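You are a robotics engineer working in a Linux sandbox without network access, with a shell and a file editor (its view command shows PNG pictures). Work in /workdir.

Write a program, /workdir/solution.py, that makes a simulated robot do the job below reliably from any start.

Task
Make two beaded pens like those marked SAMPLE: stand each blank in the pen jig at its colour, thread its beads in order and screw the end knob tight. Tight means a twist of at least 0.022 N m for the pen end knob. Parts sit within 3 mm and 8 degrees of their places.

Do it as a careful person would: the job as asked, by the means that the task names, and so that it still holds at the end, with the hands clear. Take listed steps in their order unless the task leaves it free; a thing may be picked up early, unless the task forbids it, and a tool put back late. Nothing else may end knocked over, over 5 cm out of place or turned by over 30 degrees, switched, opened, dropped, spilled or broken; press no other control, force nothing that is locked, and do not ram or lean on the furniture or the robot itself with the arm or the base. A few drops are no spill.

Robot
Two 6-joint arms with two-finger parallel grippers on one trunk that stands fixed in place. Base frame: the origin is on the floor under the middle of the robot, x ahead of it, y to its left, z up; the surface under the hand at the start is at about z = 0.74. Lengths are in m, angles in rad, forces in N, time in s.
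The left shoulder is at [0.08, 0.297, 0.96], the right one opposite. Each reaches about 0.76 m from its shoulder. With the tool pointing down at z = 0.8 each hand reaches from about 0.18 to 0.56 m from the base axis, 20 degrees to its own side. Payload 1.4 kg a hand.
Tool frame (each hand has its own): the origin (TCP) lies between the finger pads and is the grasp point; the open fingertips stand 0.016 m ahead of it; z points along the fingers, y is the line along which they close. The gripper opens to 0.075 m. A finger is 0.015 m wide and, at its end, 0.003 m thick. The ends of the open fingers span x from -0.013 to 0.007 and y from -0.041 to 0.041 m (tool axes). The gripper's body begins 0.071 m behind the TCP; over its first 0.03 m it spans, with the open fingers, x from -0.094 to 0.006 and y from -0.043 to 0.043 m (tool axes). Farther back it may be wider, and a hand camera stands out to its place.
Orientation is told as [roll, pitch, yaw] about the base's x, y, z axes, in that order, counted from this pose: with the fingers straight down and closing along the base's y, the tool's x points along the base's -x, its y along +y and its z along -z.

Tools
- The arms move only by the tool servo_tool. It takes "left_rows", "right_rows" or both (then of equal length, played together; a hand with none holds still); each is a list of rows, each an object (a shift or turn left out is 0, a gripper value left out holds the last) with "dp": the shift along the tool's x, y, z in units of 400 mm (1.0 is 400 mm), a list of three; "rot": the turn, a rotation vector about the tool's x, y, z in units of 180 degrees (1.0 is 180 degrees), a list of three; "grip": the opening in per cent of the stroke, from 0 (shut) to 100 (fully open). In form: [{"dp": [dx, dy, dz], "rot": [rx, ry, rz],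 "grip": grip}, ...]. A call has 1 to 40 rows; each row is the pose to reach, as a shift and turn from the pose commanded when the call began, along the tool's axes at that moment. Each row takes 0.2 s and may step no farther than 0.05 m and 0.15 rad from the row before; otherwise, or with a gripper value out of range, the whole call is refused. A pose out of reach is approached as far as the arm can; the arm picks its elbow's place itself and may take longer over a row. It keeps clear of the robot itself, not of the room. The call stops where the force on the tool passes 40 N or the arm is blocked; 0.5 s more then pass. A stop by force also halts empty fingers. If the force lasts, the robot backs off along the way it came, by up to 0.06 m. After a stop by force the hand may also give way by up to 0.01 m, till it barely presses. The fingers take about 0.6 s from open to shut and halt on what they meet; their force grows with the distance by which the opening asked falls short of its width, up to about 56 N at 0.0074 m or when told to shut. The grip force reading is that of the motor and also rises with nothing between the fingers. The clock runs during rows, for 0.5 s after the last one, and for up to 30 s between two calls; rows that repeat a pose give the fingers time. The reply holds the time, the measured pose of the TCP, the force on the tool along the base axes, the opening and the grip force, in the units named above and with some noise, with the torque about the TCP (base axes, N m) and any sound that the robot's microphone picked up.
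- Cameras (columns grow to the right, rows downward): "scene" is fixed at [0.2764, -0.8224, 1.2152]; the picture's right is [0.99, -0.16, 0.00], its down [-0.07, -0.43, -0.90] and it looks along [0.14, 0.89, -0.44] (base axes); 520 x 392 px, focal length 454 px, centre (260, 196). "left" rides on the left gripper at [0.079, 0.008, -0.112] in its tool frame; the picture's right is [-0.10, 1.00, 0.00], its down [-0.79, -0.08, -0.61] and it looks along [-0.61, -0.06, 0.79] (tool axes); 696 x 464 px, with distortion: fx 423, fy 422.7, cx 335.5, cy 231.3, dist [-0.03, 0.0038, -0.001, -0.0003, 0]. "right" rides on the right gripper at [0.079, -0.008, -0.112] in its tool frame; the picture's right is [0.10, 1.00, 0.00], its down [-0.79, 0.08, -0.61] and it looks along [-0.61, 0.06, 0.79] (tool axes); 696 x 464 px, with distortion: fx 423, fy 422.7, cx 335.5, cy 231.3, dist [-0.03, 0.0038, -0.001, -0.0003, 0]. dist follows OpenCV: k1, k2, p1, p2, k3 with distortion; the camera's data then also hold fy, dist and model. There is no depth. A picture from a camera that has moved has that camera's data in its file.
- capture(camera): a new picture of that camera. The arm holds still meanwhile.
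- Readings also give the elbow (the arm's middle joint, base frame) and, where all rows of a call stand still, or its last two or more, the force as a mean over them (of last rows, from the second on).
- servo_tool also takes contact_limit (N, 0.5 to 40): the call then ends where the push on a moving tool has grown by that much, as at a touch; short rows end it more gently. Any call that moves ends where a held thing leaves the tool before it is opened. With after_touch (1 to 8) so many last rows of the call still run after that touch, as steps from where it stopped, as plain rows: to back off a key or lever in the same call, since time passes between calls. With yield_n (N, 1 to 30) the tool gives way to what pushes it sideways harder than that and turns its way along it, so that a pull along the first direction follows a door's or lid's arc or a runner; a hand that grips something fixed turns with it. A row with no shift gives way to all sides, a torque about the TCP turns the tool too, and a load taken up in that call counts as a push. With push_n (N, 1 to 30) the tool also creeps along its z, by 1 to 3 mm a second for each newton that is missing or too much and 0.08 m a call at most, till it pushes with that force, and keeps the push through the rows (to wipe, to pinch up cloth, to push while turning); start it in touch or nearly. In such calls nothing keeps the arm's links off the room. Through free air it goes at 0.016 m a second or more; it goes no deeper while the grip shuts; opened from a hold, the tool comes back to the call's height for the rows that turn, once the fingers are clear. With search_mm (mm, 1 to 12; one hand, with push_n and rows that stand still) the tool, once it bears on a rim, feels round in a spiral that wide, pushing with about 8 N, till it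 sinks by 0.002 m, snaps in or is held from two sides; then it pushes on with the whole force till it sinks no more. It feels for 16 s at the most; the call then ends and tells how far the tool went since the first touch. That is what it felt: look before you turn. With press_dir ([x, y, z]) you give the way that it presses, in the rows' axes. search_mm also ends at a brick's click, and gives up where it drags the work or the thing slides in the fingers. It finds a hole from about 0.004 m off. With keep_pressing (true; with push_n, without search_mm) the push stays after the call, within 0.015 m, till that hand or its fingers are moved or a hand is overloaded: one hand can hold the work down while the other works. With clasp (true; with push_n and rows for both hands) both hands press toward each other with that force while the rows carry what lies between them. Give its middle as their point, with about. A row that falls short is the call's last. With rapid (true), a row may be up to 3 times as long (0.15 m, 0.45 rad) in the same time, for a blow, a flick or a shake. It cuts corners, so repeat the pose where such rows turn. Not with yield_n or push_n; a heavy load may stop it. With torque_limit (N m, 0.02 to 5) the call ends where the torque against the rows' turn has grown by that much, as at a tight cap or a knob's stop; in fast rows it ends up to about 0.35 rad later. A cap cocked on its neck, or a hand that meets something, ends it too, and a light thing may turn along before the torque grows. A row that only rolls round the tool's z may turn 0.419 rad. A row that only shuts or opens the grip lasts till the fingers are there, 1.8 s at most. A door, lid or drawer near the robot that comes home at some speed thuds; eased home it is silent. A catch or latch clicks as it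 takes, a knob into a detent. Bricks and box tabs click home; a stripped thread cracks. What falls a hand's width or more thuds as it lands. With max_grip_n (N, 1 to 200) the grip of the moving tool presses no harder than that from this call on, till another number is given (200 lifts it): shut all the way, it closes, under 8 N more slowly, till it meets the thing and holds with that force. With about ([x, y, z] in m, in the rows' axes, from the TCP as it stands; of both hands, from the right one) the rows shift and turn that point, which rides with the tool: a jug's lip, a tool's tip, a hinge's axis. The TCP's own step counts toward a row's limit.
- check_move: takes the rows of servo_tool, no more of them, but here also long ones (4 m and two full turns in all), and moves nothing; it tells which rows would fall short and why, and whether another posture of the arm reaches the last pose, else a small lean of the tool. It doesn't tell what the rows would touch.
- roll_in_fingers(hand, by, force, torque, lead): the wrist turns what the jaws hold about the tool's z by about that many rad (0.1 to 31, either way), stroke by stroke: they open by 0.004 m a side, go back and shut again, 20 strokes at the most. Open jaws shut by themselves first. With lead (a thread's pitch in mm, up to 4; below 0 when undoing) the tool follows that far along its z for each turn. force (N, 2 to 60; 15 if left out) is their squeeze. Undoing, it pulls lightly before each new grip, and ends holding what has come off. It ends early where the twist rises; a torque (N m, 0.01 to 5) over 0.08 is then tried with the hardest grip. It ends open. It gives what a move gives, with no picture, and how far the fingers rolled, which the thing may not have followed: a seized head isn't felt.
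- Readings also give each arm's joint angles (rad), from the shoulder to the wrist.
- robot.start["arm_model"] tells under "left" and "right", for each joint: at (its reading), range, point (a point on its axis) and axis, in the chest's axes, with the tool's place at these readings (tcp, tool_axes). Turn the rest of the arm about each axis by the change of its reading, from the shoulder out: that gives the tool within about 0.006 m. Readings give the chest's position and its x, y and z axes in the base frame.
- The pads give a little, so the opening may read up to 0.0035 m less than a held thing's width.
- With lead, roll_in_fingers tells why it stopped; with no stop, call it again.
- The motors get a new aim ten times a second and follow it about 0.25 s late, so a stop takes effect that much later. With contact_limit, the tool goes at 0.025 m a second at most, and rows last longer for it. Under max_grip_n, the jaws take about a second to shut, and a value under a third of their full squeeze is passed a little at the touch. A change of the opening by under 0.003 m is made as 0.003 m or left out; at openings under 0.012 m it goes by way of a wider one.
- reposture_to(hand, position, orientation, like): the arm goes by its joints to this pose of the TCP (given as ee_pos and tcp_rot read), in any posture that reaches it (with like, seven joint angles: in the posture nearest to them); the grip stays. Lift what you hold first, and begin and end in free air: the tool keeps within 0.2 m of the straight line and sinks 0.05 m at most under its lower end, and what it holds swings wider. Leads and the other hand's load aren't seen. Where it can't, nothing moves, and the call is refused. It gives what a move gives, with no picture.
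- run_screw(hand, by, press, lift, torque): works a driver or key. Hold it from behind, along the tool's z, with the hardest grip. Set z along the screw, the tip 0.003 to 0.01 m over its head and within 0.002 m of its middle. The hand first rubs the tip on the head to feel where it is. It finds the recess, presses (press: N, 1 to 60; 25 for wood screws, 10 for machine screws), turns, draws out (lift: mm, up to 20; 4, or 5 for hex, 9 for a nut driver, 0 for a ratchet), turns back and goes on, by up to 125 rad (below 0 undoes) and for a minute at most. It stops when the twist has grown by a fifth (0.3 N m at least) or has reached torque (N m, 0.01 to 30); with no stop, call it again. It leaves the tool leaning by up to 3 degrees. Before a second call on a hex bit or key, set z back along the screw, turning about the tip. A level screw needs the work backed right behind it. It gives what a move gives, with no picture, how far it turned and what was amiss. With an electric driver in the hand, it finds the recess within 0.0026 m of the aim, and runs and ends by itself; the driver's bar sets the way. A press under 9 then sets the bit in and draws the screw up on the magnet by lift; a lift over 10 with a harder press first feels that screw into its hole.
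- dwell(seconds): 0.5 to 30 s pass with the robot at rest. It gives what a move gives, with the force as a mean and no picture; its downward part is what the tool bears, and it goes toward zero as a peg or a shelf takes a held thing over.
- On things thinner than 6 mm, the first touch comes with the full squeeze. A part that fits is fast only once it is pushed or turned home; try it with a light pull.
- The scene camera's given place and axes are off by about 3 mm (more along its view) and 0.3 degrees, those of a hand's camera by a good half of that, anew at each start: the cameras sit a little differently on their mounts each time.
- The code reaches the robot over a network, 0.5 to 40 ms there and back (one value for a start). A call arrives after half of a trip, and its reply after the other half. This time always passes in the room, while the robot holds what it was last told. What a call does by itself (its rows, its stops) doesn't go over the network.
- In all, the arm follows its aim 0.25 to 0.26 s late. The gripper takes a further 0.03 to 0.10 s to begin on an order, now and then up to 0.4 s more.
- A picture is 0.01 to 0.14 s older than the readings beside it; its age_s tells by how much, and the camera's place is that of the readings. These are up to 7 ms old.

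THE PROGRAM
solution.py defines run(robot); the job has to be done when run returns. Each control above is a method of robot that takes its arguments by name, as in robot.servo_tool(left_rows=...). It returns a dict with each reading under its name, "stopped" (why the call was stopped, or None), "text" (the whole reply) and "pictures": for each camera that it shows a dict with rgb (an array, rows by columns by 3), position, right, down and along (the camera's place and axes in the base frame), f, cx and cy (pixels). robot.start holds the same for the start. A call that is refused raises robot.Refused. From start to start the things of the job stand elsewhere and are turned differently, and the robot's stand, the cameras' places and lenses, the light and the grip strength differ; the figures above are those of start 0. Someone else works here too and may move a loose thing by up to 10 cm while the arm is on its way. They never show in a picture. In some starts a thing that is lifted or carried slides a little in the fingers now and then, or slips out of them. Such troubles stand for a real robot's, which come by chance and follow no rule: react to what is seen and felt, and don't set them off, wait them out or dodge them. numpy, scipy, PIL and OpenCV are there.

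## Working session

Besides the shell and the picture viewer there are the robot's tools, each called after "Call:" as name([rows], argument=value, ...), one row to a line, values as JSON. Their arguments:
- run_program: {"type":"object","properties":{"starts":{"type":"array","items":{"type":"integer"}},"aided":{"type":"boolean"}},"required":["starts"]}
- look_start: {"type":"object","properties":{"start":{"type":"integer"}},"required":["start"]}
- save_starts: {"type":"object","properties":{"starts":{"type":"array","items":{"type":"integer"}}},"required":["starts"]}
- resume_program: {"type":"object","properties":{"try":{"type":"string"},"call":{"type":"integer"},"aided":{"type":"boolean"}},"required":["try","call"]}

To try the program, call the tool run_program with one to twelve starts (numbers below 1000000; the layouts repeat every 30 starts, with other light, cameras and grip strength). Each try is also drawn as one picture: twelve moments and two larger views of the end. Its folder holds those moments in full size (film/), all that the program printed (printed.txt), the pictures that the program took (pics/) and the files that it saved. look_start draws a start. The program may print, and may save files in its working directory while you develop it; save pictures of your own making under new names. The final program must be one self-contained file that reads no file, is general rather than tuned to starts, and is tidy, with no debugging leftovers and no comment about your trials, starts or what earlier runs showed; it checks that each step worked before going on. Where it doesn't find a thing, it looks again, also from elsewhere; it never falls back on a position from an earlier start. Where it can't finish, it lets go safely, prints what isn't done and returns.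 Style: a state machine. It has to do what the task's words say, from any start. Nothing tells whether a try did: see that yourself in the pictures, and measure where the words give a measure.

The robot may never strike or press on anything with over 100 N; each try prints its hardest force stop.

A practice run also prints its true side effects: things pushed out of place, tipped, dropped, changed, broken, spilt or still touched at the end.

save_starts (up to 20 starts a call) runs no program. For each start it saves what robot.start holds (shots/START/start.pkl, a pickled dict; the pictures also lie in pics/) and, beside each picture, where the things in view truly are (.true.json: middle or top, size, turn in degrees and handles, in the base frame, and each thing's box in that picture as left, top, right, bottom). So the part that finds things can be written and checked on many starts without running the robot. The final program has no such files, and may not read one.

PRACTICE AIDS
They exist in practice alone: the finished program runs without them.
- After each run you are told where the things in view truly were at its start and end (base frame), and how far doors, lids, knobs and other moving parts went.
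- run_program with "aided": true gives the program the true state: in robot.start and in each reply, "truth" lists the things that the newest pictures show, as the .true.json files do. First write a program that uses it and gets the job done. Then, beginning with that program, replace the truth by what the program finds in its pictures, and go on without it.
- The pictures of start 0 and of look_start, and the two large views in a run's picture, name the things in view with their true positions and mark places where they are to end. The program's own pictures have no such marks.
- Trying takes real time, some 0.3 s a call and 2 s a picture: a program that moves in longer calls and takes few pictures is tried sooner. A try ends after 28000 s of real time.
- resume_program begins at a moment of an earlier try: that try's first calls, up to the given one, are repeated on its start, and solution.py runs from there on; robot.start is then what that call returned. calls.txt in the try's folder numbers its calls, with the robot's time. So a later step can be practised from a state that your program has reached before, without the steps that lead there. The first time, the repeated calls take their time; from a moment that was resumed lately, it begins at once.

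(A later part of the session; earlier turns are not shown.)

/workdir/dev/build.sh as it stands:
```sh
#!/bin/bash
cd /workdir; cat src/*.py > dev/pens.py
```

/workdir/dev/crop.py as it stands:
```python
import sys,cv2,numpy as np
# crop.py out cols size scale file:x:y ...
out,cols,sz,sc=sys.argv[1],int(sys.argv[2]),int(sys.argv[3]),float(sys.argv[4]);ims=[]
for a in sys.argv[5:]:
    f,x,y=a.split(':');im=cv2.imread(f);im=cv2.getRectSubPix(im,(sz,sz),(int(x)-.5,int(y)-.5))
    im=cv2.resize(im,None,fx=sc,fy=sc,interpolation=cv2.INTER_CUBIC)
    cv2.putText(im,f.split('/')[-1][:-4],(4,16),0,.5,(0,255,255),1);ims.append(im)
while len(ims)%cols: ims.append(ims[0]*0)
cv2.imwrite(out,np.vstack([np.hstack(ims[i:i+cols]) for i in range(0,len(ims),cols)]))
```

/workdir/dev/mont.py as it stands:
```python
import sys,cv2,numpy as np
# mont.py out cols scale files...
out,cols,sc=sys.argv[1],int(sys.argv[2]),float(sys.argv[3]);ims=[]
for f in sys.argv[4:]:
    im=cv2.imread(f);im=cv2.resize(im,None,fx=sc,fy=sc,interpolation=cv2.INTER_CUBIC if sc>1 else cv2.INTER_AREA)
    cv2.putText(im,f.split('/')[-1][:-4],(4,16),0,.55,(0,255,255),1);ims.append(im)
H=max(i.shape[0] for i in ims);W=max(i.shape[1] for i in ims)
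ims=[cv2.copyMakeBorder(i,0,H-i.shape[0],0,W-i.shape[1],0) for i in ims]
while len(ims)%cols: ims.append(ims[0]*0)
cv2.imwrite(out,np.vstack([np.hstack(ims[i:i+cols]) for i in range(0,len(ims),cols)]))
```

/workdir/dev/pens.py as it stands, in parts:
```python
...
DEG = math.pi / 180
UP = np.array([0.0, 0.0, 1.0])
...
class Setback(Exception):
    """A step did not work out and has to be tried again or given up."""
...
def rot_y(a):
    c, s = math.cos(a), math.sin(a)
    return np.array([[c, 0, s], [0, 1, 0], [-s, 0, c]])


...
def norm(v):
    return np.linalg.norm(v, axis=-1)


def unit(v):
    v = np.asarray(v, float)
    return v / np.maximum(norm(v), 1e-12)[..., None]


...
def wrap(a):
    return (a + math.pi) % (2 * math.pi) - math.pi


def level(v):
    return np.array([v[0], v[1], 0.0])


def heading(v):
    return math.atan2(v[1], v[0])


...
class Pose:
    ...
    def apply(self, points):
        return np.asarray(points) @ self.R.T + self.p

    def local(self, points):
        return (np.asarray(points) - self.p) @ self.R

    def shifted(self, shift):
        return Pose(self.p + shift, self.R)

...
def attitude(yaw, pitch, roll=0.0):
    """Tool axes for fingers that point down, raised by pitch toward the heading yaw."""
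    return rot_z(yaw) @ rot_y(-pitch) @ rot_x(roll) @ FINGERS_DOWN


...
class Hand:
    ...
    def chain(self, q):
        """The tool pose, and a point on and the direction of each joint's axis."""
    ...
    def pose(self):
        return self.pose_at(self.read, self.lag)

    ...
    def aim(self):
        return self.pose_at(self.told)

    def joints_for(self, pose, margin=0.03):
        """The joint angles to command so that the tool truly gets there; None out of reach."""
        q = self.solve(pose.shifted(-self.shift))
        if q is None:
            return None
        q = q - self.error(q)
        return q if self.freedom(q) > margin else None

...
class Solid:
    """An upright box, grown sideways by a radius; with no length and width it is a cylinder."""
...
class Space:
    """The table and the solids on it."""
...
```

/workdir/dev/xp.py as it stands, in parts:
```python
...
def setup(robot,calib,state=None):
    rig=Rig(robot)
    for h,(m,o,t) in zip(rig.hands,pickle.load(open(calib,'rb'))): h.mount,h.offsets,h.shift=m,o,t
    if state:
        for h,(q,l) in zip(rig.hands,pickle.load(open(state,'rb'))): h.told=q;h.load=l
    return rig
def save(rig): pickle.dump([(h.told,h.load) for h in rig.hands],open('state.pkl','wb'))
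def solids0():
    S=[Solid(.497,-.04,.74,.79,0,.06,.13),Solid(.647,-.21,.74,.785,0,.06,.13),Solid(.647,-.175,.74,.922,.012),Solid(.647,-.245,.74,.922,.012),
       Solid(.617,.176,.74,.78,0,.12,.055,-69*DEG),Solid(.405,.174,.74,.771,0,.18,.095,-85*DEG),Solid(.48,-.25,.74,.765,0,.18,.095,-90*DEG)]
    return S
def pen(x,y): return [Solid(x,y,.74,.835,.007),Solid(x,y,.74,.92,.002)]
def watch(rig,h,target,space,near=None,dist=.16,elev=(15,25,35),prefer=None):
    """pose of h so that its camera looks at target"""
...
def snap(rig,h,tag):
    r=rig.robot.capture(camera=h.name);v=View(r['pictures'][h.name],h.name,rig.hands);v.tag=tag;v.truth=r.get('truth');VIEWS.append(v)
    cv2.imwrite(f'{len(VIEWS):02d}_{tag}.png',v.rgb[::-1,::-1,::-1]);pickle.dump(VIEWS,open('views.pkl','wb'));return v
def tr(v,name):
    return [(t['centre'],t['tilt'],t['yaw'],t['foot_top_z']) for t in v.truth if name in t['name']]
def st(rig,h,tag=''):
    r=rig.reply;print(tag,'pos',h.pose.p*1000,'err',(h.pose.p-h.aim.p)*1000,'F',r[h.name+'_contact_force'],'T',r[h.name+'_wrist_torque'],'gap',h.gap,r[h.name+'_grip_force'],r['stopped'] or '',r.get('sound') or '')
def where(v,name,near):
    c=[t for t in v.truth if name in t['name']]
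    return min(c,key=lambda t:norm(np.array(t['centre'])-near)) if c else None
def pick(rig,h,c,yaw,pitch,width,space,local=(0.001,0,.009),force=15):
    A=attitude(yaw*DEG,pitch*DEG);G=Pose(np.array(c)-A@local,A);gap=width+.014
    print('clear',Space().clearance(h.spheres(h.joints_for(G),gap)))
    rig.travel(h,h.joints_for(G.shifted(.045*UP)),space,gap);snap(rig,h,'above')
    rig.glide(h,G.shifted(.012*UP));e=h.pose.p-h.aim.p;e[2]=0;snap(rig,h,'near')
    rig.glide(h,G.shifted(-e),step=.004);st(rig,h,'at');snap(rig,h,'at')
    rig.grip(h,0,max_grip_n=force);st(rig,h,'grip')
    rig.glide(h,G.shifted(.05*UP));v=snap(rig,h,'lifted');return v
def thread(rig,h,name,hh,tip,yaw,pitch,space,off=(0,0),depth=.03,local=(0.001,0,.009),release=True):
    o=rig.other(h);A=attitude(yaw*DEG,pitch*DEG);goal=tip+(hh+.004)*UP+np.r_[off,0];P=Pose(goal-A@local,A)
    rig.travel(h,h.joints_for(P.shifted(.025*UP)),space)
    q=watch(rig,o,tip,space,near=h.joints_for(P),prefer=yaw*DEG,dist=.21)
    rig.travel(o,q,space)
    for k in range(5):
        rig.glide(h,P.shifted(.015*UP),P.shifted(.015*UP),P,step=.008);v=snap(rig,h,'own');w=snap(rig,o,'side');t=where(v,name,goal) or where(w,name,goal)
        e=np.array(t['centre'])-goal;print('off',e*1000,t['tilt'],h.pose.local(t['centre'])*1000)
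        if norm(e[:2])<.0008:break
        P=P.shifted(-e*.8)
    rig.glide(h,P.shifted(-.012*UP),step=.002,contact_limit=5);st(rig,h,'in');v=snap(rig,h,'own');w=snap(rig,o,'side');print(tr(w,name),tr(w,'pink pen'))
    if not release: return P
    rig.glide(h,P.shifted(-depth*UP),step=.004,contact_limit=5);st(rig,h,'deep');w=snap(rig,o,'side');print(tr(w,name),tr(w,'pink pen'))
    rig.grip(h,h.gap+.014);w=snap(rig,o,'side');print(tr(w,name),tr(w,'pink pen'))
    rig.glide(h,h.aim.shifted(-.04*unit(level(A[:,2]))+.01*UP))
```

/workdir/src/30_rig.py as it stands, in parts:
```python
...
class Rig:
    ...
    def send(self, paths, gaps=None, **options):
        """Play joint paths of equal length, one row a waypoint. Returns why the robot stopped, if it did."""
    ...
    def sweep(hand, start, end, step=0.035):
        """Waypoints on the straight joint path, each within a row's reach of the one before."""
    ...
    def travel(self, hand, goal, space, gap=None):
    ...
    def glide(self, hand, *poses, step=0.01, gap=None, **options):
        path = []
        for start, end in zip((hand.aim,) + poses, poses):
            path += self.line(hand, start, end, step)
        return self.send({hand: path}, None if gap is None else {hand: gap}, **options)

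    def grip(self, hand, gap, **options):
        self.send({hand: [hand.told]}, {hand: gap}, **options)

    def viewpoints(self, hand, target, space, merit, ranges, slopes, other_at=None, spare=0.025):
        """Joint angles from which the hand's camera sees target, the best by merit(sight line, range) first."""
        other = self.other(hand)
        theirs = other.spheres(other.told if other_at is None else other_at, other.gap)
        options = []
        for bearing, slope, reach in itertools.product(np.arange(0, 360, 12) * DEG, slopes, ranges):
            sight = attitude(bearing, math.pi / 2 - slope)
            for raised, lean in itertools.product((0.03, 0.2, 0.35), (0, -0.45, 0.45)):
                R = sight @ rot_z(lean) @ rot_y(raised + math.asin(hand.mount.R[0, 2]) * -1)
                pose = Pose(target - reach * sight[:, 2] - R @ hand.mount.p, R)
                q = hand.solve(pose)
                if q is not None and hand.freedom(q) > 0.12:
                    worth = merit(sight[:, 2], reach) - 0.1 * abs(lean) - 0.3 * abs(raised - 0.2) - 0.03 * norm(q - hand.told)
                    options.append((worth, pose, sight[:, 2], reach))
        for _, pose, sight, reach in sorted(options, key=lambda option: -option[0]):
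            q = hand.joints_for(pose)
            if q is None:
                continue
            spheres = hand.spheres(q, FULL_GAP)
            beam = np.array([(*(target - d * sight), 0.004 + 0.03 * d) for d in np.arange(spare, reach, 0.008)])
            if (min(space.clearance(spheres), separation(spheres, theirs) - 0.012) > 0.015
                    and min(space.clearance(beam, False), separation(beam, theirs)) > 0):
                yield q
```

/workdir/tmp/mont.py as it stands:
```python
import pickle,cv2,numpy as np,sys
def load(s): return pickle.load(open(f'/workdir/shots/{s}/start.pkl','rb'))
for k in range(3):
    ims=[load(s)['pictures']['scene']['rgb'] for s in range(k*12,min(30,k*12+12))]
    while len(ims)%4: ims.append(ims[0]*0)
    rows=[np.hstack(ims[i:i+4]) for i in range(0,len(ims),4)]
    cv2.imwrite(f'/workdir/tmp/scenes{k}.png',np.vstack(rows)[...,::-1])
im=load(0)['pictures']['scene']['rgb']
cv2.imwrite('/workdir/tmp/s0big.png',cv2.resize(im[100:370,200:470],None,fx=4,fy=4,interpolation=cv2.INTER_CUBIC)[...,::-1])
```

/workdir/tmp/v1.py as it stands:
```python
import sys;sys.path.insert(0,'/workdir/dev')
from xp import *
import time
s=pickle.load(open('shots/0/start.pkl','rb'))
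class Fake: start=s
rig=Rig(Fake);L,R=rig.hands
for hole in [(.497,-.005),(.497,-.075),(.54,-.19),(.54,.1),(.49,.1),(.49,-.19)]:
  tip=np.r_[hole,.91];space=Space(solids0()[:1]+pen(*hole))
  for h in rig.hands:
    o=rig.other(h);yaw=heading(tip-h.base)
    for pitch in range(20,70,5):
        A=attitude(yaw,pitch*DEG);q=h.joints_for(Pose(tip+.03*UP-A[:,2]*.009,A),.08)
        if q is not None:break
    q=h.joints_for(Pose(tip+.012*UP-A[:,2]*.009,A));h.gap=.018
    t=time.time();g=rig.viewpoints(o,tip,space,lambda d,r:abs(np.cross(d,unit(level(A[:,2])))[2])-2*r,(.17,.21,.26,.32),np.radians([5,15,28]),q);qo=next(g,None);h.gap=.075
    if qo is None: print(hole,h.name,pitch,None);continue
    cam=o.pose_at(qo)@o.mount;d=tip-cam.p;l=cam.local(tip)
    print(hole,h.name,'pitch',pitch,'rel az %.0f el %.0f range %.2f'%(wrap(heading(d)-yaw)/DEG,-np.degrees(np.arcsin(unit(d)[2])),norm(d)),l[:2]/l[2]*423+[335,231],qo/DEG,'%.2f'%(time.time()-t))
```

```bash
cd /workdir; python - <<'E'
p='src/30_rig.py';s=open(p).read()
s=s.replace("for raised, lean in itertools.product((0.03, 0.2, 0.35), (0, -0.45, 0.45)):","for dip, lean in itertools.product((0.15, -0.08, -0.3), (0, -0.45, 0.45)):")
s=s.replace("rot_y(raised + math.asin(hand.mount.R[0, 2]) * -1)","rot_y(dip - math.asin(hand.mount.R[0, 2]))").replace(" - 0.3 * abs(raised - 0.2)"," - 0.1 * abs(dip)")
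open(p,'w').write(s)
p='dev/xp.py';s=open(p).read()
s=s.replace("q=watch(rig,o,tip,space,near=h.joints_for(P),prefer=yaw*DEG,dist=.21)","q=next(rig.viewpoints(o,tip,space,lambda d,r:abs(np.sin(heading(d)-yaw*DEG-np.sign(wrap(heading(d)-yaw*DEG))*.35))-2*r,(.2,.23,.26,.32),np.radians([5,15,28]),h.joints_for(P)))")
s=s.replace("""    rig.glide(h,G.shifted(.012*UP));e=h.pose.p-h.aim.p;e[2]=0;snap(rig,h,'near')
    rig.glide(h,G.shifted(-e),step=.004);st(rig,h,'at');snap(rig,h,'at')""","""    rig.glide(h,G.shifted(.012*UP),step=.005);e=h.pose.p-h.aim.p;snap(rig,h,'near');st(rig,h,'near')
    rig.glide(h,G.shifted(-e),step=.003);st(rig,h,'at');print(' miss',(h.pose.p-G.p)*1000);snap(rig,h,'at')""")
open(p,'w').write(s)
E
dev/build.sh; python tmp/v1.py | head -3
```

```text
(0.497, -0.005) left pitch 25 rel az 83 el 5 range 0.21 [319.96  97.82] [ 26.68   5.14 128.29 -17.68  70.68  -9.48] 0.15
(0.497, -0.005) right pitch 25 rel az -82 el 5 range 0.21 [350.22  97.79] [ 28.22   6.08 127.31 -17.9   72.05  -8.75] 0.15
(0.497, -0.075) left pitch 35 rel az 101 el 5 range 0.21 [319.94  97.79] [  8.87   5.87 124.62  -4.53  45.05 -27.97] 0.17
```

Call:
resume_program(try="012_start0", call=15, aided=true)

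```text
start 0: the program ran to its end; ended at 96 s after 68 calls; force stops 0; side effects: none; picture: runs/014_start0/film.png
truly, at the start (base frame, m): pink pen blank middle [0.628, 0.148, 0.827], turned -69.0 degrees; cream ball bead middle [0.507, -0.273, 0.756], turned -90.0 degrees; gold spacer bead middle [0.331, -0.286, 0.744], turned -99.0 degrees; red book bead middle [0.427, 0.199, 0.759], turned -85.0 degrees; gold spacer bead middle [0.435, -0.091, 0.744], turned 151.0 degrees; pink ball bead middle [0.433, 0.034, 0.748], turned 176.0 degrees; teal pen blank middle [0.606, 0.204, 0.827], turned -69.0 degrees; purple cube bead middle [0.431, 0.153, 0.755], turned -85.0 degrees; yellow daisy bead middle [0.397, -0.357, 0.745], turned 22.0 degrees; white barrel bead middle [0.39, -0.192, 0.75], turned 99.0 degrees; gold spacer bead middle [0.447, -0.168, 0.752], turned 131.0 degrees; green ball bead middle [0.623, 0.038, 0.748], turned 132.0 degrees; pen end knob middle [0.423, 0.244, 0.756], turned -85.0 degrees; pen end knob middle [0.383, 0.149, 0.756], turned -85.0 degrees; blue ball bead middle [0.375, 0.24, 0.756], turned -85.0 degrees; bead board middle [0.405, 0.174, 0.746], turned -85.0 degrees
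truly, at the end (base frame, m): pink pen blank middle [0.498, -0.005, 0.828], turned -84.0 degrees; cream ball bead middle [0.498, -0.004, 0.842], turned -77.0 degrees; gold spacer bead middle [0.498, -0.005, 0.854], turned -49.0 degrees; red book bead middle [0.427, 0.199, 0.759], turned -85.0 degrees; gold spacer bead middle [0.435, -0.091, 0.744], turned 151.0 degrees; pink ball bead middle [0.433, 0.034, 0.748], turned 176.0 degrees; teal pen blank middle [0.605, 0.205, 0.827], turned -71.0 degrees; purple cube bead middle [0.431, 0.153, 0.755], turned -85.0 degrees; yellow daisy bead middle [0.397, -0.357, 0.745], turned 22.0 degrees; white barrel bead middle [0.39, -0.192, 0.75], turned 99.0 degrees; gold spacer bead middle [0.447, -0.168, 0.752], turned 131.0 degrees; green ball bead middle [0.623, 0.038, 0.748], turned 132.0 degrees; pen end knob middle [0.423, 0.244, 0.756], turned -85.0 degrees; pen end knob middle [0.383, 0.149, 0.756], turned -85.0 degrees; bead board middle [0.405, 0.174, 0.746], turned -85.0 degrees; pen blank holder middle [0.614, 0.177, 0.76], turned -71.0 degrees
-1.0, -1.2, -1.1] T [-0.01, -0.01, 0.01] gap 0.0168 14.3 stopped in row 2 (right hand): the force on the tool changed by as much as was asked; the commanded pose now lies on the row's line, as far along as the tool got 
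[([0.497, -0.006, 0.921], 1, -65.0, [0.913, 0.929])] [([0.497, -0.005, 0.828], 1, -84.0, [0.746, 0.91])]
deep pos [495.53  -6.99 929.02] err [-0.57  0.61  0.05] F [-2.4, -0.7, -0.5] T [0.0, 0.01, -0.03] gap 0.0168 14.5 stopped in row 3 (right hand): the force on the tool changed by as much as was asked; the commanded pose now lies on the row's line, as far along as the tool got 
[([0.497, -0.006, 0.919], 1, -65.0, [0.911, 0.928])] [([0.497, -0.005, 0.828], 1, -84.0, [0.746, 0.91])]
[([0.498, -0.005, 0.842], 0, -77.0, [0.834, 0.85])] [([0.498, -0.005, 0.828], 0, -84.0, [0.746, 0.91])]
clear -0.000669827185560079
near pos [ 328.92 -285.98  770.55] err [1.15 0.22 3.03] F [-0.4, -0.4, 1.7] T [-0.02, 0.04, -0.02] gap 0.0308 0.2  
at pos [ 327.45 -286.44  758.65] err [ 0.84 -0.01  6.16] F [-2.7, -0.7, 7.9] T [0.09, 0.12, 0.03] gap 0.0308 0.0  
 miss [-0.38 -0.16  3.11]
grip pos [ 329.16 -284.25  758.57] err [2.55 2.18 6.08] F [-1.1, 0.2, 6.9] T [0.03, 0.06, 0.01] gap 0.0148 9.1  
off [-3. -3. -3.] 2 [ 6.22  0.47 12.52]
off [-1.  0.  0.] 2 [ 6.63  0.9  12.65]
off [0. 0. 0.] 2 [ 7.02  0.26 12.58]
in pos [497.82  -4.83 928.48] err [ 0.53 -0.67 -0.02] F [-9.0, -6.1, -3.9] T [0.06, -0.03, -0.01] gap 0.0148 8.3 stopped in row 3 (right hand): the force on the tool changed by as much as was asked; the commanded pose now lies on the row's line, as far along as the tool got 
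[([0.497, -0.004, 0.915], 2, -74.0, [0.91, 0.919]), ([0.435, -0.091, 0.744], 0, 151.0, [0.74, 0.748]), ([0.447, -0.168, 0.752], 0, 131.0, [0.748, 0.756])] [([0.498, -0.005, 0.828], 0, -84.0, [0.746, 0.91])]
deep pos [497.47  -4.54 927.5 ] err [ 0.19 -0.38 -0.05] F [-9.4, -6.7, -3.4] T [0.03, -0.09, 0.05] gap 0.0148 9.1 stopped in row 2 (right hand): the force on the tool changed by as much as was asked; the commanded pose now lies on the row's line, as far along as the tool got 
[([0.497, -0.004, 0.914], 2, -74.0, [0.91, 0.918]), ([0.435, -0.091, 0.744], 0, 151.0, [0.74, 0.748]), ([0.447, -0.168, 0.752], 0, 131.0, [0.748, 0.756])] [([0.498, -0.005, 0.828], 0, -84.0, [0.746, 0.91])]
[([0.498, -0.005, 0.854], 0, -49.0, [0.85, 0.858]), ([0.435, -0.091, 0.744], 0, 151.0, [0.74, 0.748]), ([0.447, -0.168, 0.752], 0, 131.0, [0.748, 0.756])] [([0.498, -0.005, 0.828], 0, -84.0, [0.746, 0.91])]
```

```bash
cd /workdir; head -12 runs/014_start0/printed.txt | cut -c1-220; ls runs/014_start0/*_*.png | tr '\n' ' ' | sed 's|runs/014_start0/||g'; cd runs/014_start0; python ../../dev/mont.py ../../tmp/a.png 4 .7 02_* 04_* 05_* 06_* 07_* 1[0-9]_near* 1[0-9]_at* 1[0-9]_lifted* 2[0-3]_*
```

```text
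[([0.497, -0.005, 0.828], 1, -84.0, [0.746, 0.91])]
clear 0.008289323740865773
near pos [ 504.28 -273.86  780.91] err [ 0.98 -0.61  4.65] F [0.1, -0.4, 0.8] T [0.02, 0.04, 0.03] gap 0.0316 0.1  
at pos [ 503.25 -273.46  765.11] err [ 0.92 -0.81  5.5 ] F [-0.1, 0.0, 1.6] T [0.01, 0.02, 0.02] gap 0.0316 0.1  
 miss [-0.13 -0.14  0.81]
grip pos [ 503.42 -272.21  764.28] err [1.1  0.43 4.67] F [-5.0, -1.0, 0.6] T [0.07, -0.07, 0.08] gap 0.0168 13.8  
off [-2.  0. -1.] 1 [3.49 0.93 9.67]
off [-1.  1.  1.] 1 [4.16 1.15 9.75]
off [0. 1. 0.] 1 [3.77 0.88 9.54]
off [ 0. -1. -2.] 1 [ 3.37 -0.33  9.43]
off [0. 0. 1.] 1 [3.32 1.02 9.08]
in pos [495.47  -7.08 931.08] err [-0.67  0.53 -0.04] F [-1.0, -1.2, -1.1] T [-0.01, -0.01, 0.01] gap 0.0168 14.3 stopped in row 2 (right hand): the force on the tool changed by as much as was asked; the commanded pose n
01_left.png 02_above.png 03_near.png 04_at.png 05_lifted.png 06_own.png 07_side.png 08_own.png 09_side.png 10_own.png 11_side.png 12_own.png 13_side.png 14_own.png 15_side.png 16_own.png 17_side.png 18_side.png 19_side.png 20_above.png 21_near.png 22_at.png 23_lifted.png 24_own.png 25_side.png 26_own.png 27_side.png 28_own.png 29_side.png 30_own.png 31_side.png 32_side.png 33_side.png [ WARN:0@0.053] global loadsave.cpp:275 findDecoder imread_('1[0-9]_near*'): can't open/read file: check file path/integrity
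Traceback (most recent call last):
  File "/workdir/runs/014_start0/../../dev/mont.py", line 5, in <module>
    im=cv2.imread(f);im=cv2.resize(im,None,fx=sc,fy=sc,interpolation=cv2.INTER_CUBIC if sc>1 else cv2.INTER_AREA)
                        ~~~~~~~~~~^^^^^^^^^^^^^^^^^^^^^^^^^^^^^^^^^^^^^^^^^^^^^^^^^^^^^^^^^^^^^^^^^^^^^^^^^^^^^^^
cv2.error: OpenCV(4.12.0) /io/opencv/modules/imgproc/src/resize.cpp:4208: error: (-215:Assertion failed) !ssize.empty() in function 'resize'
```

View /workdir/tmp/a.png

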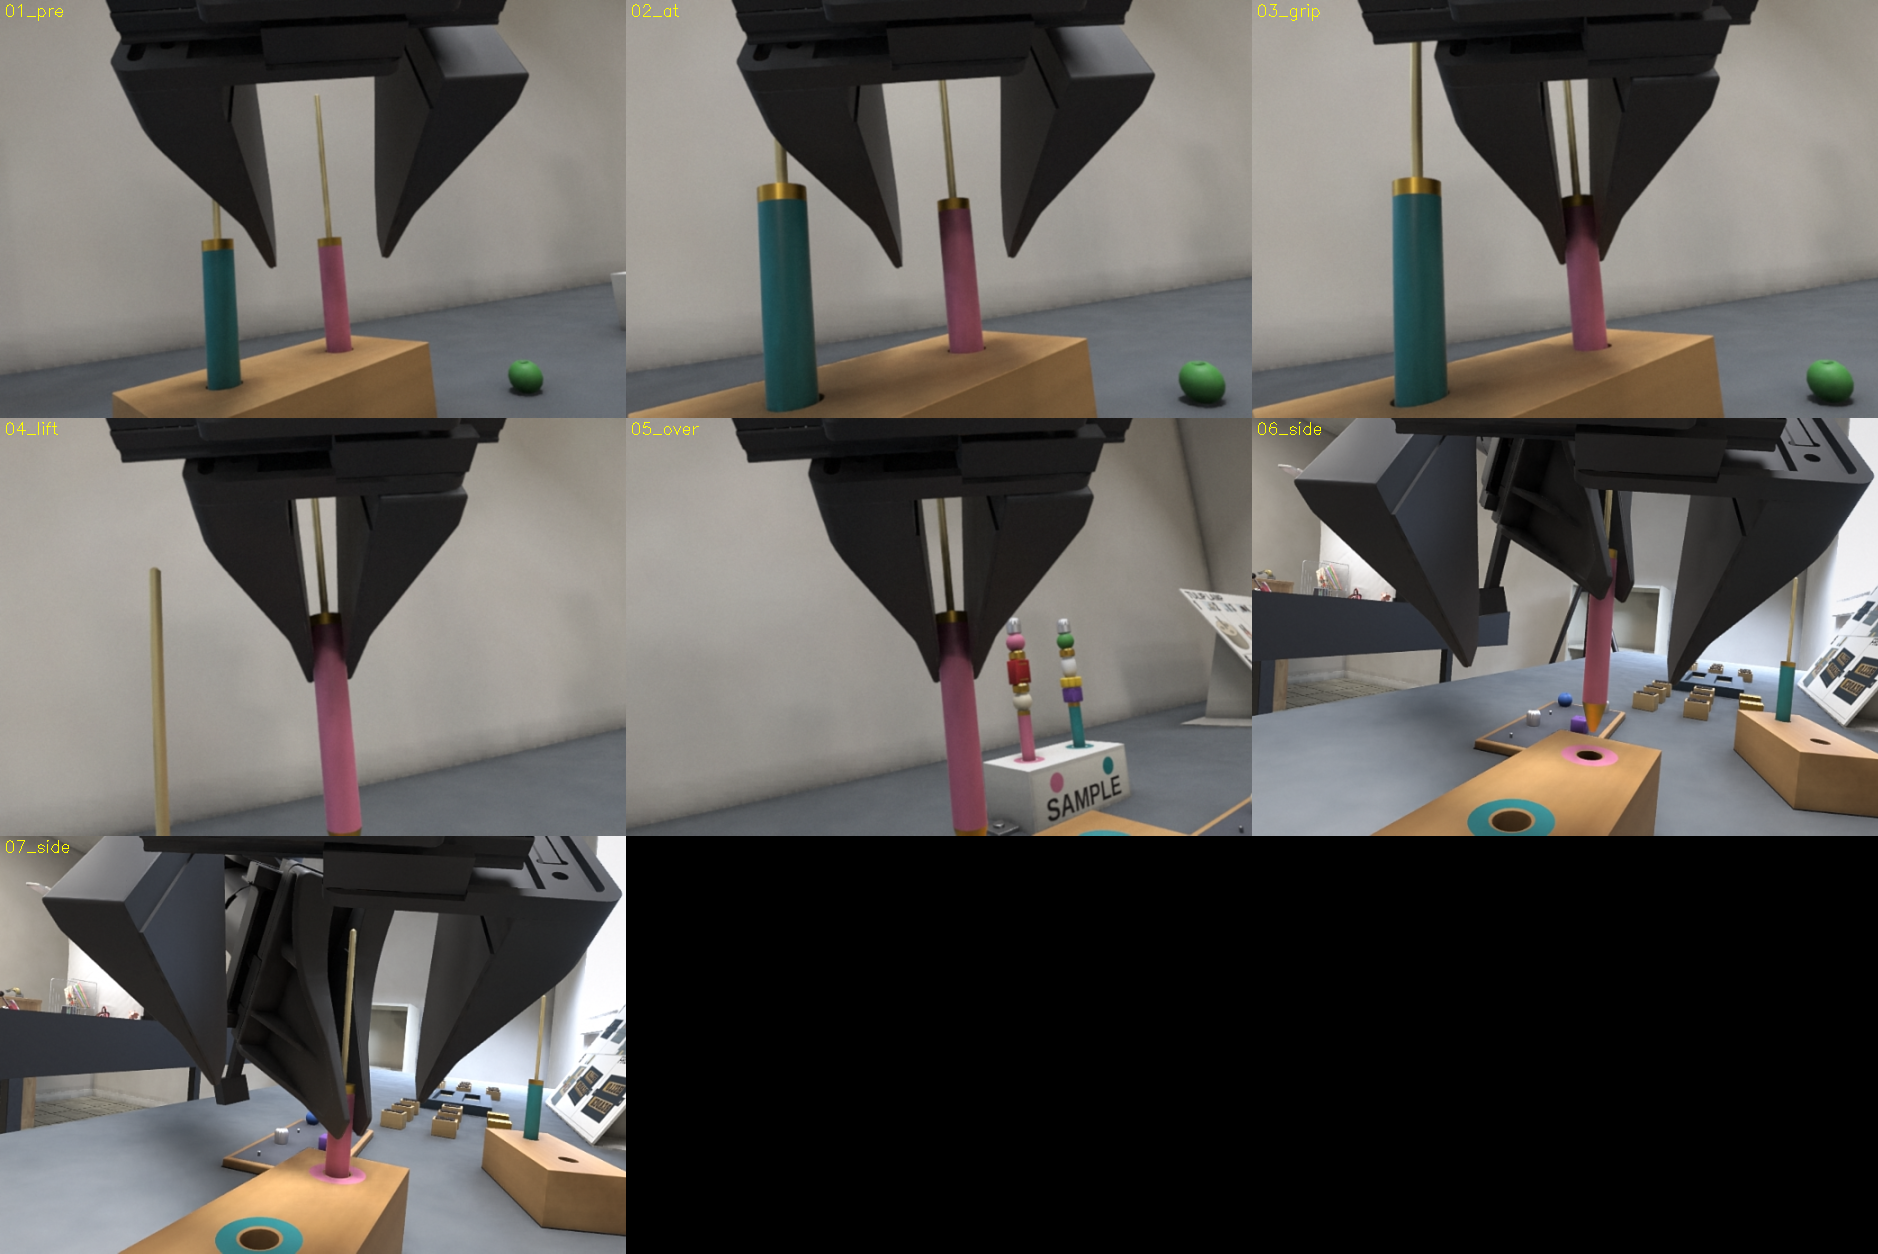

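```bash
cd /workdir/runs/014_start0; rm ../../tmp/a.png; python ../../dev/mont.py ../../tmp/a.png 4 .66 02_* 04_* 14_* 15_* 20_* 22_* 28_* 29_*
```

```text
(no output)
```

View /workdir/tmp/a.png

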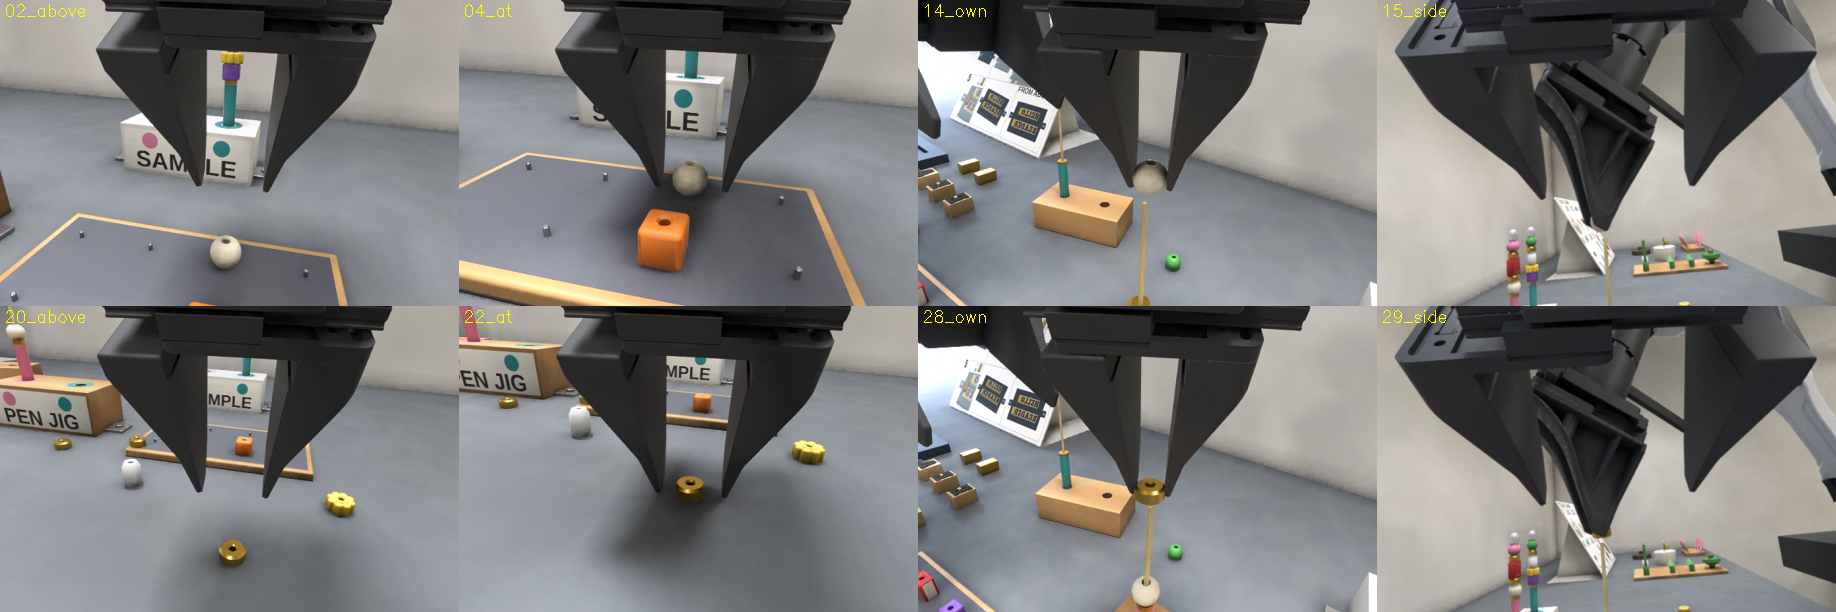

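```bash
cd /workdir; tail -2 runs/014_start0/calls.txt; cat >> dev/xp.py <<'E'
def capture_test(rig,h,name,hh,tip,yaw,pitch,space,offs,local=(0.001,0,.009)):
    A=attitude(yaw*DEG,pitch*DEG);goal=tip+(hh+.004)*UP;fw=unit(level(A[:,2]));lf=np.cross(UP,fw)
    rig.travel(h,h.joints_for(Pose(goal-A@local+.025*UP,A)),space);corr=np.zeros(3)
    for a,b in offs:
        v=snap(rig,h,'own');t=where(v,name,goal);loc=h.pose.local(t['centre']);want=goal+(a*fw+b*lf)*MM;P=Pose(want-A@loc,A)
        for k in range(4):
            rig.glide(h,P.shifted(corr+.016*UP),P.shifted(corr+.016*UP),step=.02);rig.glide(h,P.shifted(corr),step=.004)
            e=h.pose.apply(loc)-want;corr-=.8*e
            if norm(e[:2])<.0005:break
        v=snap(rig,h,'hover');t=where(v,name,goal);e0=h.pose.apply(loc)-goal
        top=h.aim;tr_=[]
        for d in(.006,.012,.018):
            s=rig.glide(h,top.shifted(-d*UP),step=.002);e=h.pose.apply(loc)-goal;tr_.append(np.round([e@fw*1e3,e@lf*1e3,e[2]*1e3+4,rig.reply[h.name+'_contact_force'][2]],1).tolist())
        v=snap(rig,h,'down');t=where(v,name,goal);b_=where(v,'pink pen',goal)
        print((a,b),'hover',np.round([e0@fw*1e3,e0@lf*1e3],1),tr_,'bead',t['centre'],t['tilt'],'blank',b_ and (b_['centre'],b_['tilt']),s or '')
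        rig.glide(h,top.shifted(.016*UP),step=.005)
    return Pose(goal-A@loc+corr,A)
E
cat > solution.py <<'E'
import sys;sys.path.insert(0,'/workdir/dev')
from xp import *
def run(robot):
    rig=setup(robot,'/workdir/runs/010_start0/calib.pkl','/workdir/runs/014_start0/state.pkl');L,R=rig.hands
    space=Space(solids0()+pen(.606,.204)+pen(.497,-.005));tip=np.array([.4977,-.005,.910])
    rig.travel(R,R.rest,space,.075);rig.travel(L,L.rest,space)
    pick(rig,L,(.427,.199,.759),5,30,.018,space,local=(-.001,0,.007),force=20)
    P=capture_test(rig,L,'red book',.011,tip,-35,30,space,[(0,0),(1,0),(-1,0),(0,1.5),(2,0),(-2,0),(0,-2),(3,0),(-3,0),(0,0)])
    rig.glide(L,P,P.shifted(-.03*UP),step=.003);rig.grip(L,.032);rig.glide(L,L.aim.shifted(-.04*unit(level(L.aim.R[:,2]))+.01*UP));print(tr(snap(rig,L,'end'),'red'))
    save(rig)
E
```

```text
82 94.0 s capture
83 95.6 s servo_tool
```

Call:
resume_program(try="014_start0", call=83, aided=true)

```text
start 0: the program ran to its end; ended at 261 s after 160 calls; force stops 0; side effects: none; picture: runs/015_start0/film.png
truly, at the start (base frame, m): pink pen blank middle [0.628, 0.148, 0.827], turned -69.0 degrees; cream ball bead middle [0.507, -0.273, 0.756], turned -90.0 degrees; gold spacer bead middle [0.331, -0.286, 0.744], turned -99.0 degrees; red book bead middle [0.427, 0.199, 0.759], turned -85.0 degrees; gold spacer bead middle [0.435, -0.091, 0.744], turned 151.0 degrees; pink ball bead middle [0.433, 0.034, 0.748], turned 176.0 degrees; teal pen blank middle [0.606, 0.204, 0.827], turned -69.0 degrees; purple cube bead middle [0.431, 0.153, 0.755], turned -85.0 degrees; yellow daisy bead middle [0.397, -0.357, 0.745], turned 22.0 degrees; white barrel bead middle [0.39, -0.192, 0.75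], turned 99.0 degrees; gold spacer bead middle [0.447, -0.168, 0.752], turned 131.0 degrees; green ball bead middle [0.623, 0.038, 0.748], turned 132.0 degrees; pen end knob middle [0.423, 0.244, 0.756], turned -85.0 degrees; pen end knob middle [0.383, 0.149, 0.756], turned -85.0 degrees; blue ball bead middle [0.375, 0.24, 0.756], turned -85.0 degrees; bead board middle [0.405, 0.174, 0.746], turned -85.0 degrees
truly, at the end (base frame, m): pink pen blank middle [0.498, -0.005, 0.828], turned -79.0 degrees; cream ball bead middle [0.497, -0.005, 0.842], turned -76.0 degrees; gold spacer bead middle [0.497, -0.005, 0.854], turned -65.0 degrees; red book bead middle [0.497, -0.005, 0.869], turned -124.0 degrees; gold spacer bead middle [0.435, -0.091, 0.744], turned 151.0 degrees; pink ball bead middle [0.433, 0.034, 0.748], turned 176.0 degrees; teal pen blank middle [0.605, 0.205, 0.827], turned -71.0 degrees; purple cube bead middle [0.43, 0.153, 0.755], turned -85.0 degrees; yellow daisy bead middle [0.397, -0.357, 0.745], turned 22.0 degrees; white barrel bead middle [0.39, -0.192, 0.75], turned 99.0 degrees; gold spacer bead middle [0.447, -0.168, 0.752], turned 131.0 degrees; green ball bead middle [0.623, 0.038, 0.748], turned 132.0 degrees; pen end knob middle [0.422, 0.245, 0.756], turned -85.0 degrees; pen end knob middle [0.382, 0.149, 0.756], turned -85.0 degrees; bead board middle [0.404, 0.174, 0.746], turned -85.0 degrees; pen blank holder middle [0.614, 0.177, 0.76], turned -71.0 degrees
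clear 0.008550990276031678
near pos [417.8  205.48 777.29] err [-4.76  6.81  0.77] F [3.4, -2.1, -1.2] T [0.0, 0.01, 0.05] gap 0.0316 0.0  
at pos [419.79 199.92 766.03] err [-7.52  8.06  2.28] F [-1.1, 1.7, 2.3] T [-0.01, 0.03, -0.05] gap 0.0316 0.1  
 miss [-2.86  1.3   1.47]
grip pos [422.07 198.78 766.81] err [-5.25  6.91  3.06] F [-2.2, 1.0, 3.0] T [0.0, 0.04, -0.01] gap 0.0176 16.5  
(0, 0) hover [ 0.9 -0.2] [[1.2, -0.2, 2.0, 1.9], [1.6, -0.2, -3.8, 0.8], [1.7, -0.3, -9.7, 0.5]] bead [0.499, -0.006, 0.911] 1 blank ([0.498, -0.005, 0.828], 1) 
(1, 0) hover [ 1.8 -0.5] [[0.8, -0.6, -2.7, 1.0], [0.2, -0.6, -9.2, 0.7], [0.5, -0.5, -14.6, 0.7]] bead [0.498, -0.006, 0.906] 1 blank ([0.498, -0.005, 0.828], 0) 
(-1, 0) hover [-1.1 -0.3] [[-1.6, -0.3, -2.7, 1.6], [-1.7, -0.3, -8.5, 1.3], [-2.3, -0.3, -15.4, 0.3]] bead [0.496, -0.003, 0.906] 1 blank ([0.497, -0.004, 0.828], 1) 
(0, 1.5) hover [0.5 2.1] [[1.3, 2.2, 0.7, 0.6], [5.6, 2.2, -0.3, 3.6], [8.4, 2.2, -0.9, 2.7]] bead [0.506, -0.008, 0.92] 2 blank ([0.5, -0.006, 0.828], 2) 
(2, 0) hover [ 3.1 -0.3] [[5.0, -0.5, 0.1, 0.9], [8.6, -0.5, -0.4, 3.3], [9.9, -0.5, -0.9, 4.6]] bead [0.505, -0.012, 0.92] 2 blank ([0.5, -0.007, 0.828], 3) 
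(-2, 0) hover [-1.5 -0.2] [[-0.6, -0.2, -0.2, 1.5], [-0.6, -0.1, -6.5, 1.5], [-2.1, -0.2, -11.6, 1.3]] bead [0.497, -0.004, 0.908] 1 blank ([0.497, -0.004, 0.828], 1) 
(0, -2) hover [ 0.2 -2. ] [[3.8, -2.3, 0.0, 2.9], [7.0, -2.3, -0.7, 4.1], [7.6, -2.3, -1.2, 4.9]] bead [0.503, -0.012, 0.92] 2 blank ([0.5, -0.007, 0.828], 3) 
(3, 0) hover [3.5 0.1] [[3.0, 0.3, -2.7, 0.6], [3.0, 0.3, -7.1, 0.0], [2.7, 0.4, -14.0, 1.2]] bead [0.5, -0.007, 0.906] 1 blank ([0.499, -0.006, 0.828], 1) 
(-3, 0) hover [-2.1  0.7] [[-1.6, 0.4, -0.4, 2.2], [1.3, 0.4, -0.5, 3.2], [3.0, 0.2, -1.0, 5.3]] bead [0.501, -0.007, 0.92] 1 blank ([0.5, -0.007, 0.828], 3) 
(0, 0) hover [ 0.1 -0.2] [[1.7, -0.2, -0.3, 1.7], [-1.0, -0.2, -8.8, 0.2], [-1.3, -0.2, -14.3, 0.7]] bead [0.497, -0.005, 0.906] 1 blank ([0.497, -0.005, 0.828], 0) 
[([0.497, -0.005, 0.869], 0, -124.0, [0.858, 0.88])]
```

```bash
cd /workdir/runs/014_start0; rm ../../tmp/a.png; python ../../dev/crop.py ../../tmp/a.png 4 150 3 14_own.png:352:290 15_side.png:340:345 28_own.png:352:290 29_side.png:340:345 ../015_start0/06_hover.png:352:290 ../015_start0/07_down.png:352:270 ../015_start0/15_hover.png:352:290 ../015_start0/16_down.png:352:290
```

```text
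(no output)
```

View /workdir/tmp/a.png

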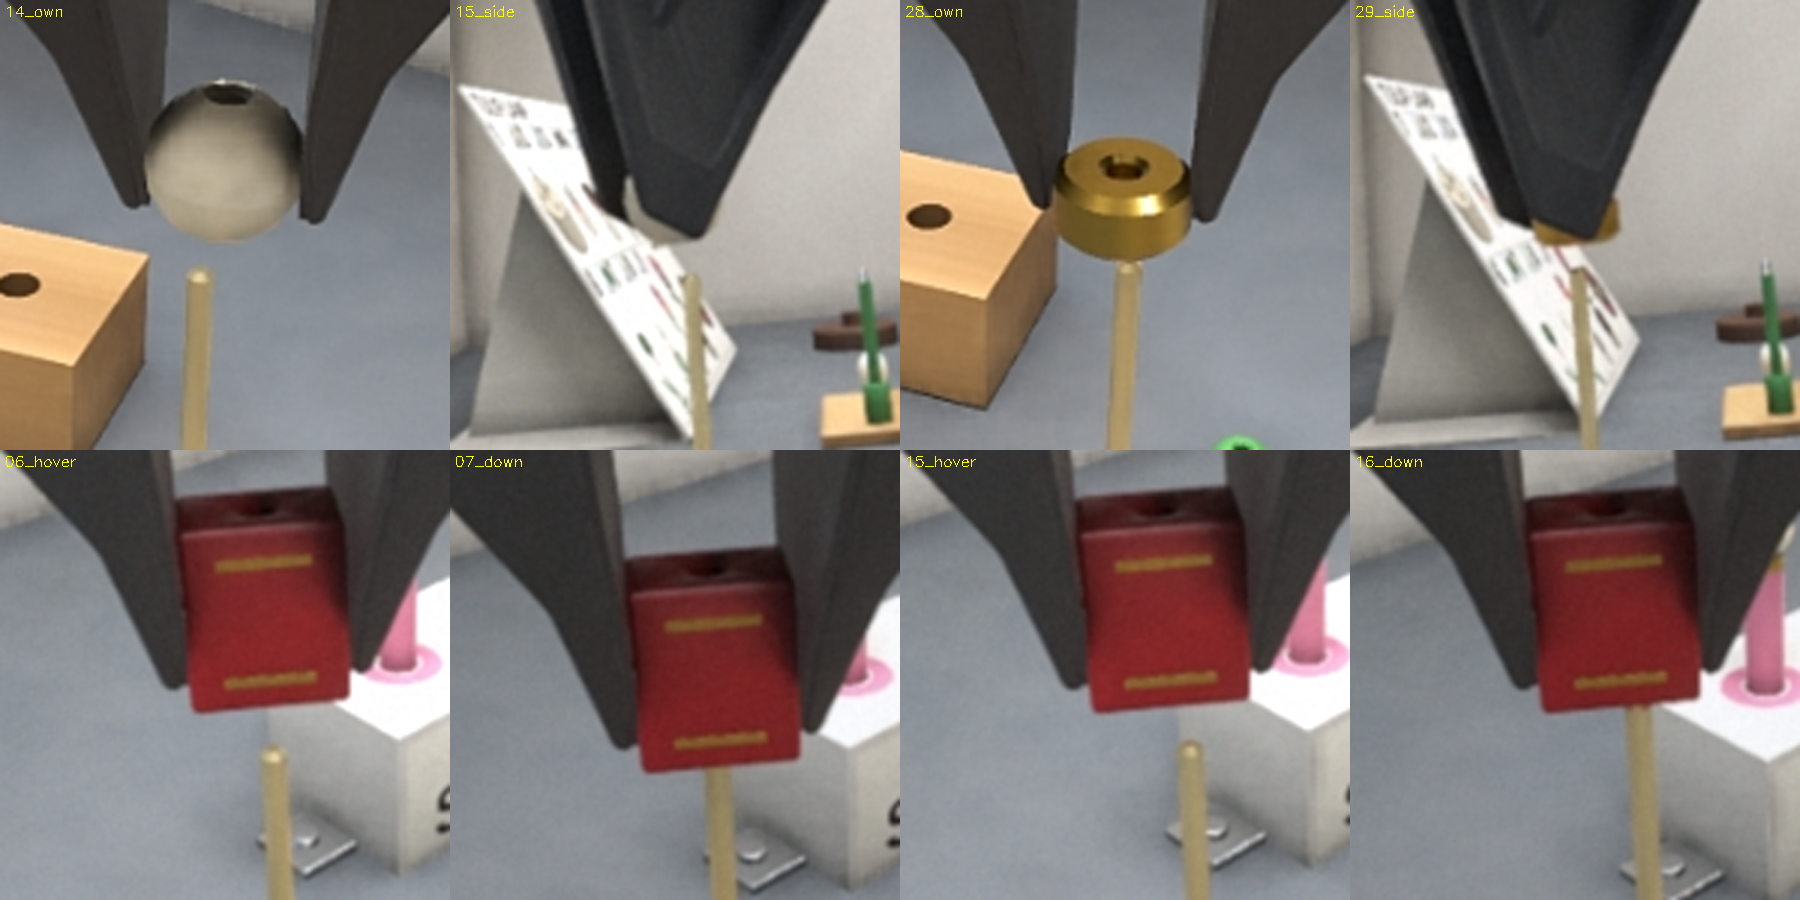

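```bash
cd /workdir; tail -1 runs/015_start0/calls.txt; python - <<'E'
p='src/30_rig.py';s=open(p).read()
s=s.replace("""    def grip(self""",'''    def settle(self, hand, goal, tolerance, hop=0.016, tries=8):
        """Come down on goal again and again, aiming off by what friction took, till the tool stands there."""
        target, above = hand.joints_for(goal, 0.0), hand.joints_for(goal.shifted(hop * UP), 0.0)
        if target is None or above is None:
            raise Setback(f'out of reach for the {hand.name} hand')
        bias = np.zeros(6)
        for attempt in range(tries):
            path = self.sweep(hand, hand.told, above + bias) + list(np.linspace(above, target, 3) + bias)
            if self.send({hand: path}):
                raise Setback(f'the {hand.name} hand was stopped')
            miss = hand.pose.p - goal.p
            print('   settle', miss * 1000, (hand.read - target) / DEG)
            if norm(miss * [1, 1, 0.35]) < tolerance * (1 + 0.15 * attempt):
                break
            bias -= (0.8 if attempt < 2 else 0.5) * (hand.read - target)

    def dip(self, hand, depth, step=0.003):
        """Lower the tool by the shoulder alone, so that no other joint can jerk it aside."""
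        tool, points, axes = hand.chain(hand.read)
        rate = -np.cross(axes[1], tool.p - points[1])[2]
        start = hand.read.copy()
        start[1] = hand.told[1]
        turns = np.linspace(0, depth / rate, math.ceil(depth / step) + 1)
        return self.send({hand: [start + turn * np.eye(6)[1] for turn in turns]})

    def grip(self''')
open(p,'w').write(s)
E
dev/build.sh; cat >> dev/xp.py <<'E'
def pick(rig,h,c,yaw,pitch,width,space,local=(-0.001,0,.008),force=20):
    A=attitude(yaw*DEG,pitch*DEG);G=Pose(np.array(c)-A@local,A);gap=width+.014
    rig.travel(h,h.joints_for(G.shifted(.045*UP)),space,gap);snap(rig,h,'above')
    rig.settle(h,G.shifted(.022*UP),.001);snap(rig,h,'near');e=h.pose.p-h.aim.p
    rig.glide(h,G.shifted(-e),step=.008);print(' miss',(h.pose.p-G.p)*1000);snap(rig,h,'at')
    rig.grip(h,0,max_grip_n=force);st(rig,h,'grip')
    rig.glide(h,G.shifted(.05*UP));v=snap(rig,h,'lifted');return v
def put(rig,h,name,hh,tip,yaw,pitch,space,deep=.03,dip=.01):
    A=attitude(yaw*DEG,pitch*DEG);goal=tip+(hh+.003)*UP;fw=unit(level(A[:,2]));lf=np.cross(UP,fw)
    rig.travel(h,h.joints_for(Pose(goal-A@[0,0,.009]+.025*UP,A)),space)
    for k in range(4):
        v=snap(rig,h,'own');t=where(v,name,goal);loc=h.pose.local(t['centre']);b=where(v,'pink pen',goal)
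        if b: goal[:2]=tip[:2]+2*(np.array(b['centre'][:2])-tip[:2])*.7
        P=Pose(goal-A@loc,A);rig.settle(h,P,.0005);snap(rig,h,'hover');e0=h.pose.apply(loc)-goal
        rig.dip(h,dip);e=h.pose.apply(loc)-goal;v=snap(rig,h,'down');t=where(v,name,goal)
        print(name,'hover',np.array([e0@fw,e0@lf,e0[2]+.003])*1e3,'dip',np.array([e@fw,e@lf,e[2]+.003])*1e3,t['centre'],t['tilt'],tr(v,'pink pen'))
        if e[2]+.003<-.003 or not deep:break
        rig.glide(h,P.shifted(.016*UP))
    if deep:
        rig.glide(h,P.shifted(-deep*UP),step=.005);rig.grip(h,h.gap+.014);rig.glide(h,h.aim.shifted(-.04*fw+.01*UP))
    return P,loc
E
cat > solution.py <<'E'
import sys;sys.path.insert(0,'/workdir/dev')
from xp import *
def run(robot):
    rig=setup(robot,'/workdir/runs/010_start0/calib.pkl','/workdir/runs/015_start0/state.pkl');L,R=rig.hands
    space=Space(solids0()+pen(.606,.204)+pen(.497,-.005)+[Solid(.497,-.005,.8,.905,.011)]);tip=np.array([.497,-.005,.910])
    rig.travel(L,L.rest,space)
    pick(rig,R,(.435,-.091,.744),30,25,.016,space,local=(0.002,0,.0118));put(rig,R,'gold',.004,tip,34,25,space,deep=.014)
    rig.travel(R,R.rest,space)
    pick(rig,L,(.433,.034,.748),-35,30,.018,space);put(rig,L,'pink ball',.008,tip,-35,30,space,deep=.014)
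    pick(rig,L,(.423,.244,.756),-8,38,.014,space,local=(0,0,.009));P,loc=put(rig,L,'knob',.008,tip,-35,38,space,deep=0)
    st(rig,L,'knob');print(rig.reply['text'][-300:])
    q=next(rig.viewpoints(R,tip,space,lambda d,r:abs(np.sin(heading(d)+35*DEG-.7))-2*r,(.2,.23,.26,.32),np.radians([5,15,28])));rig.travel(R,q,space,.075);snap(rig,R,'side')
    save(rig)
E
```

```text
243 260.7 s capture
```

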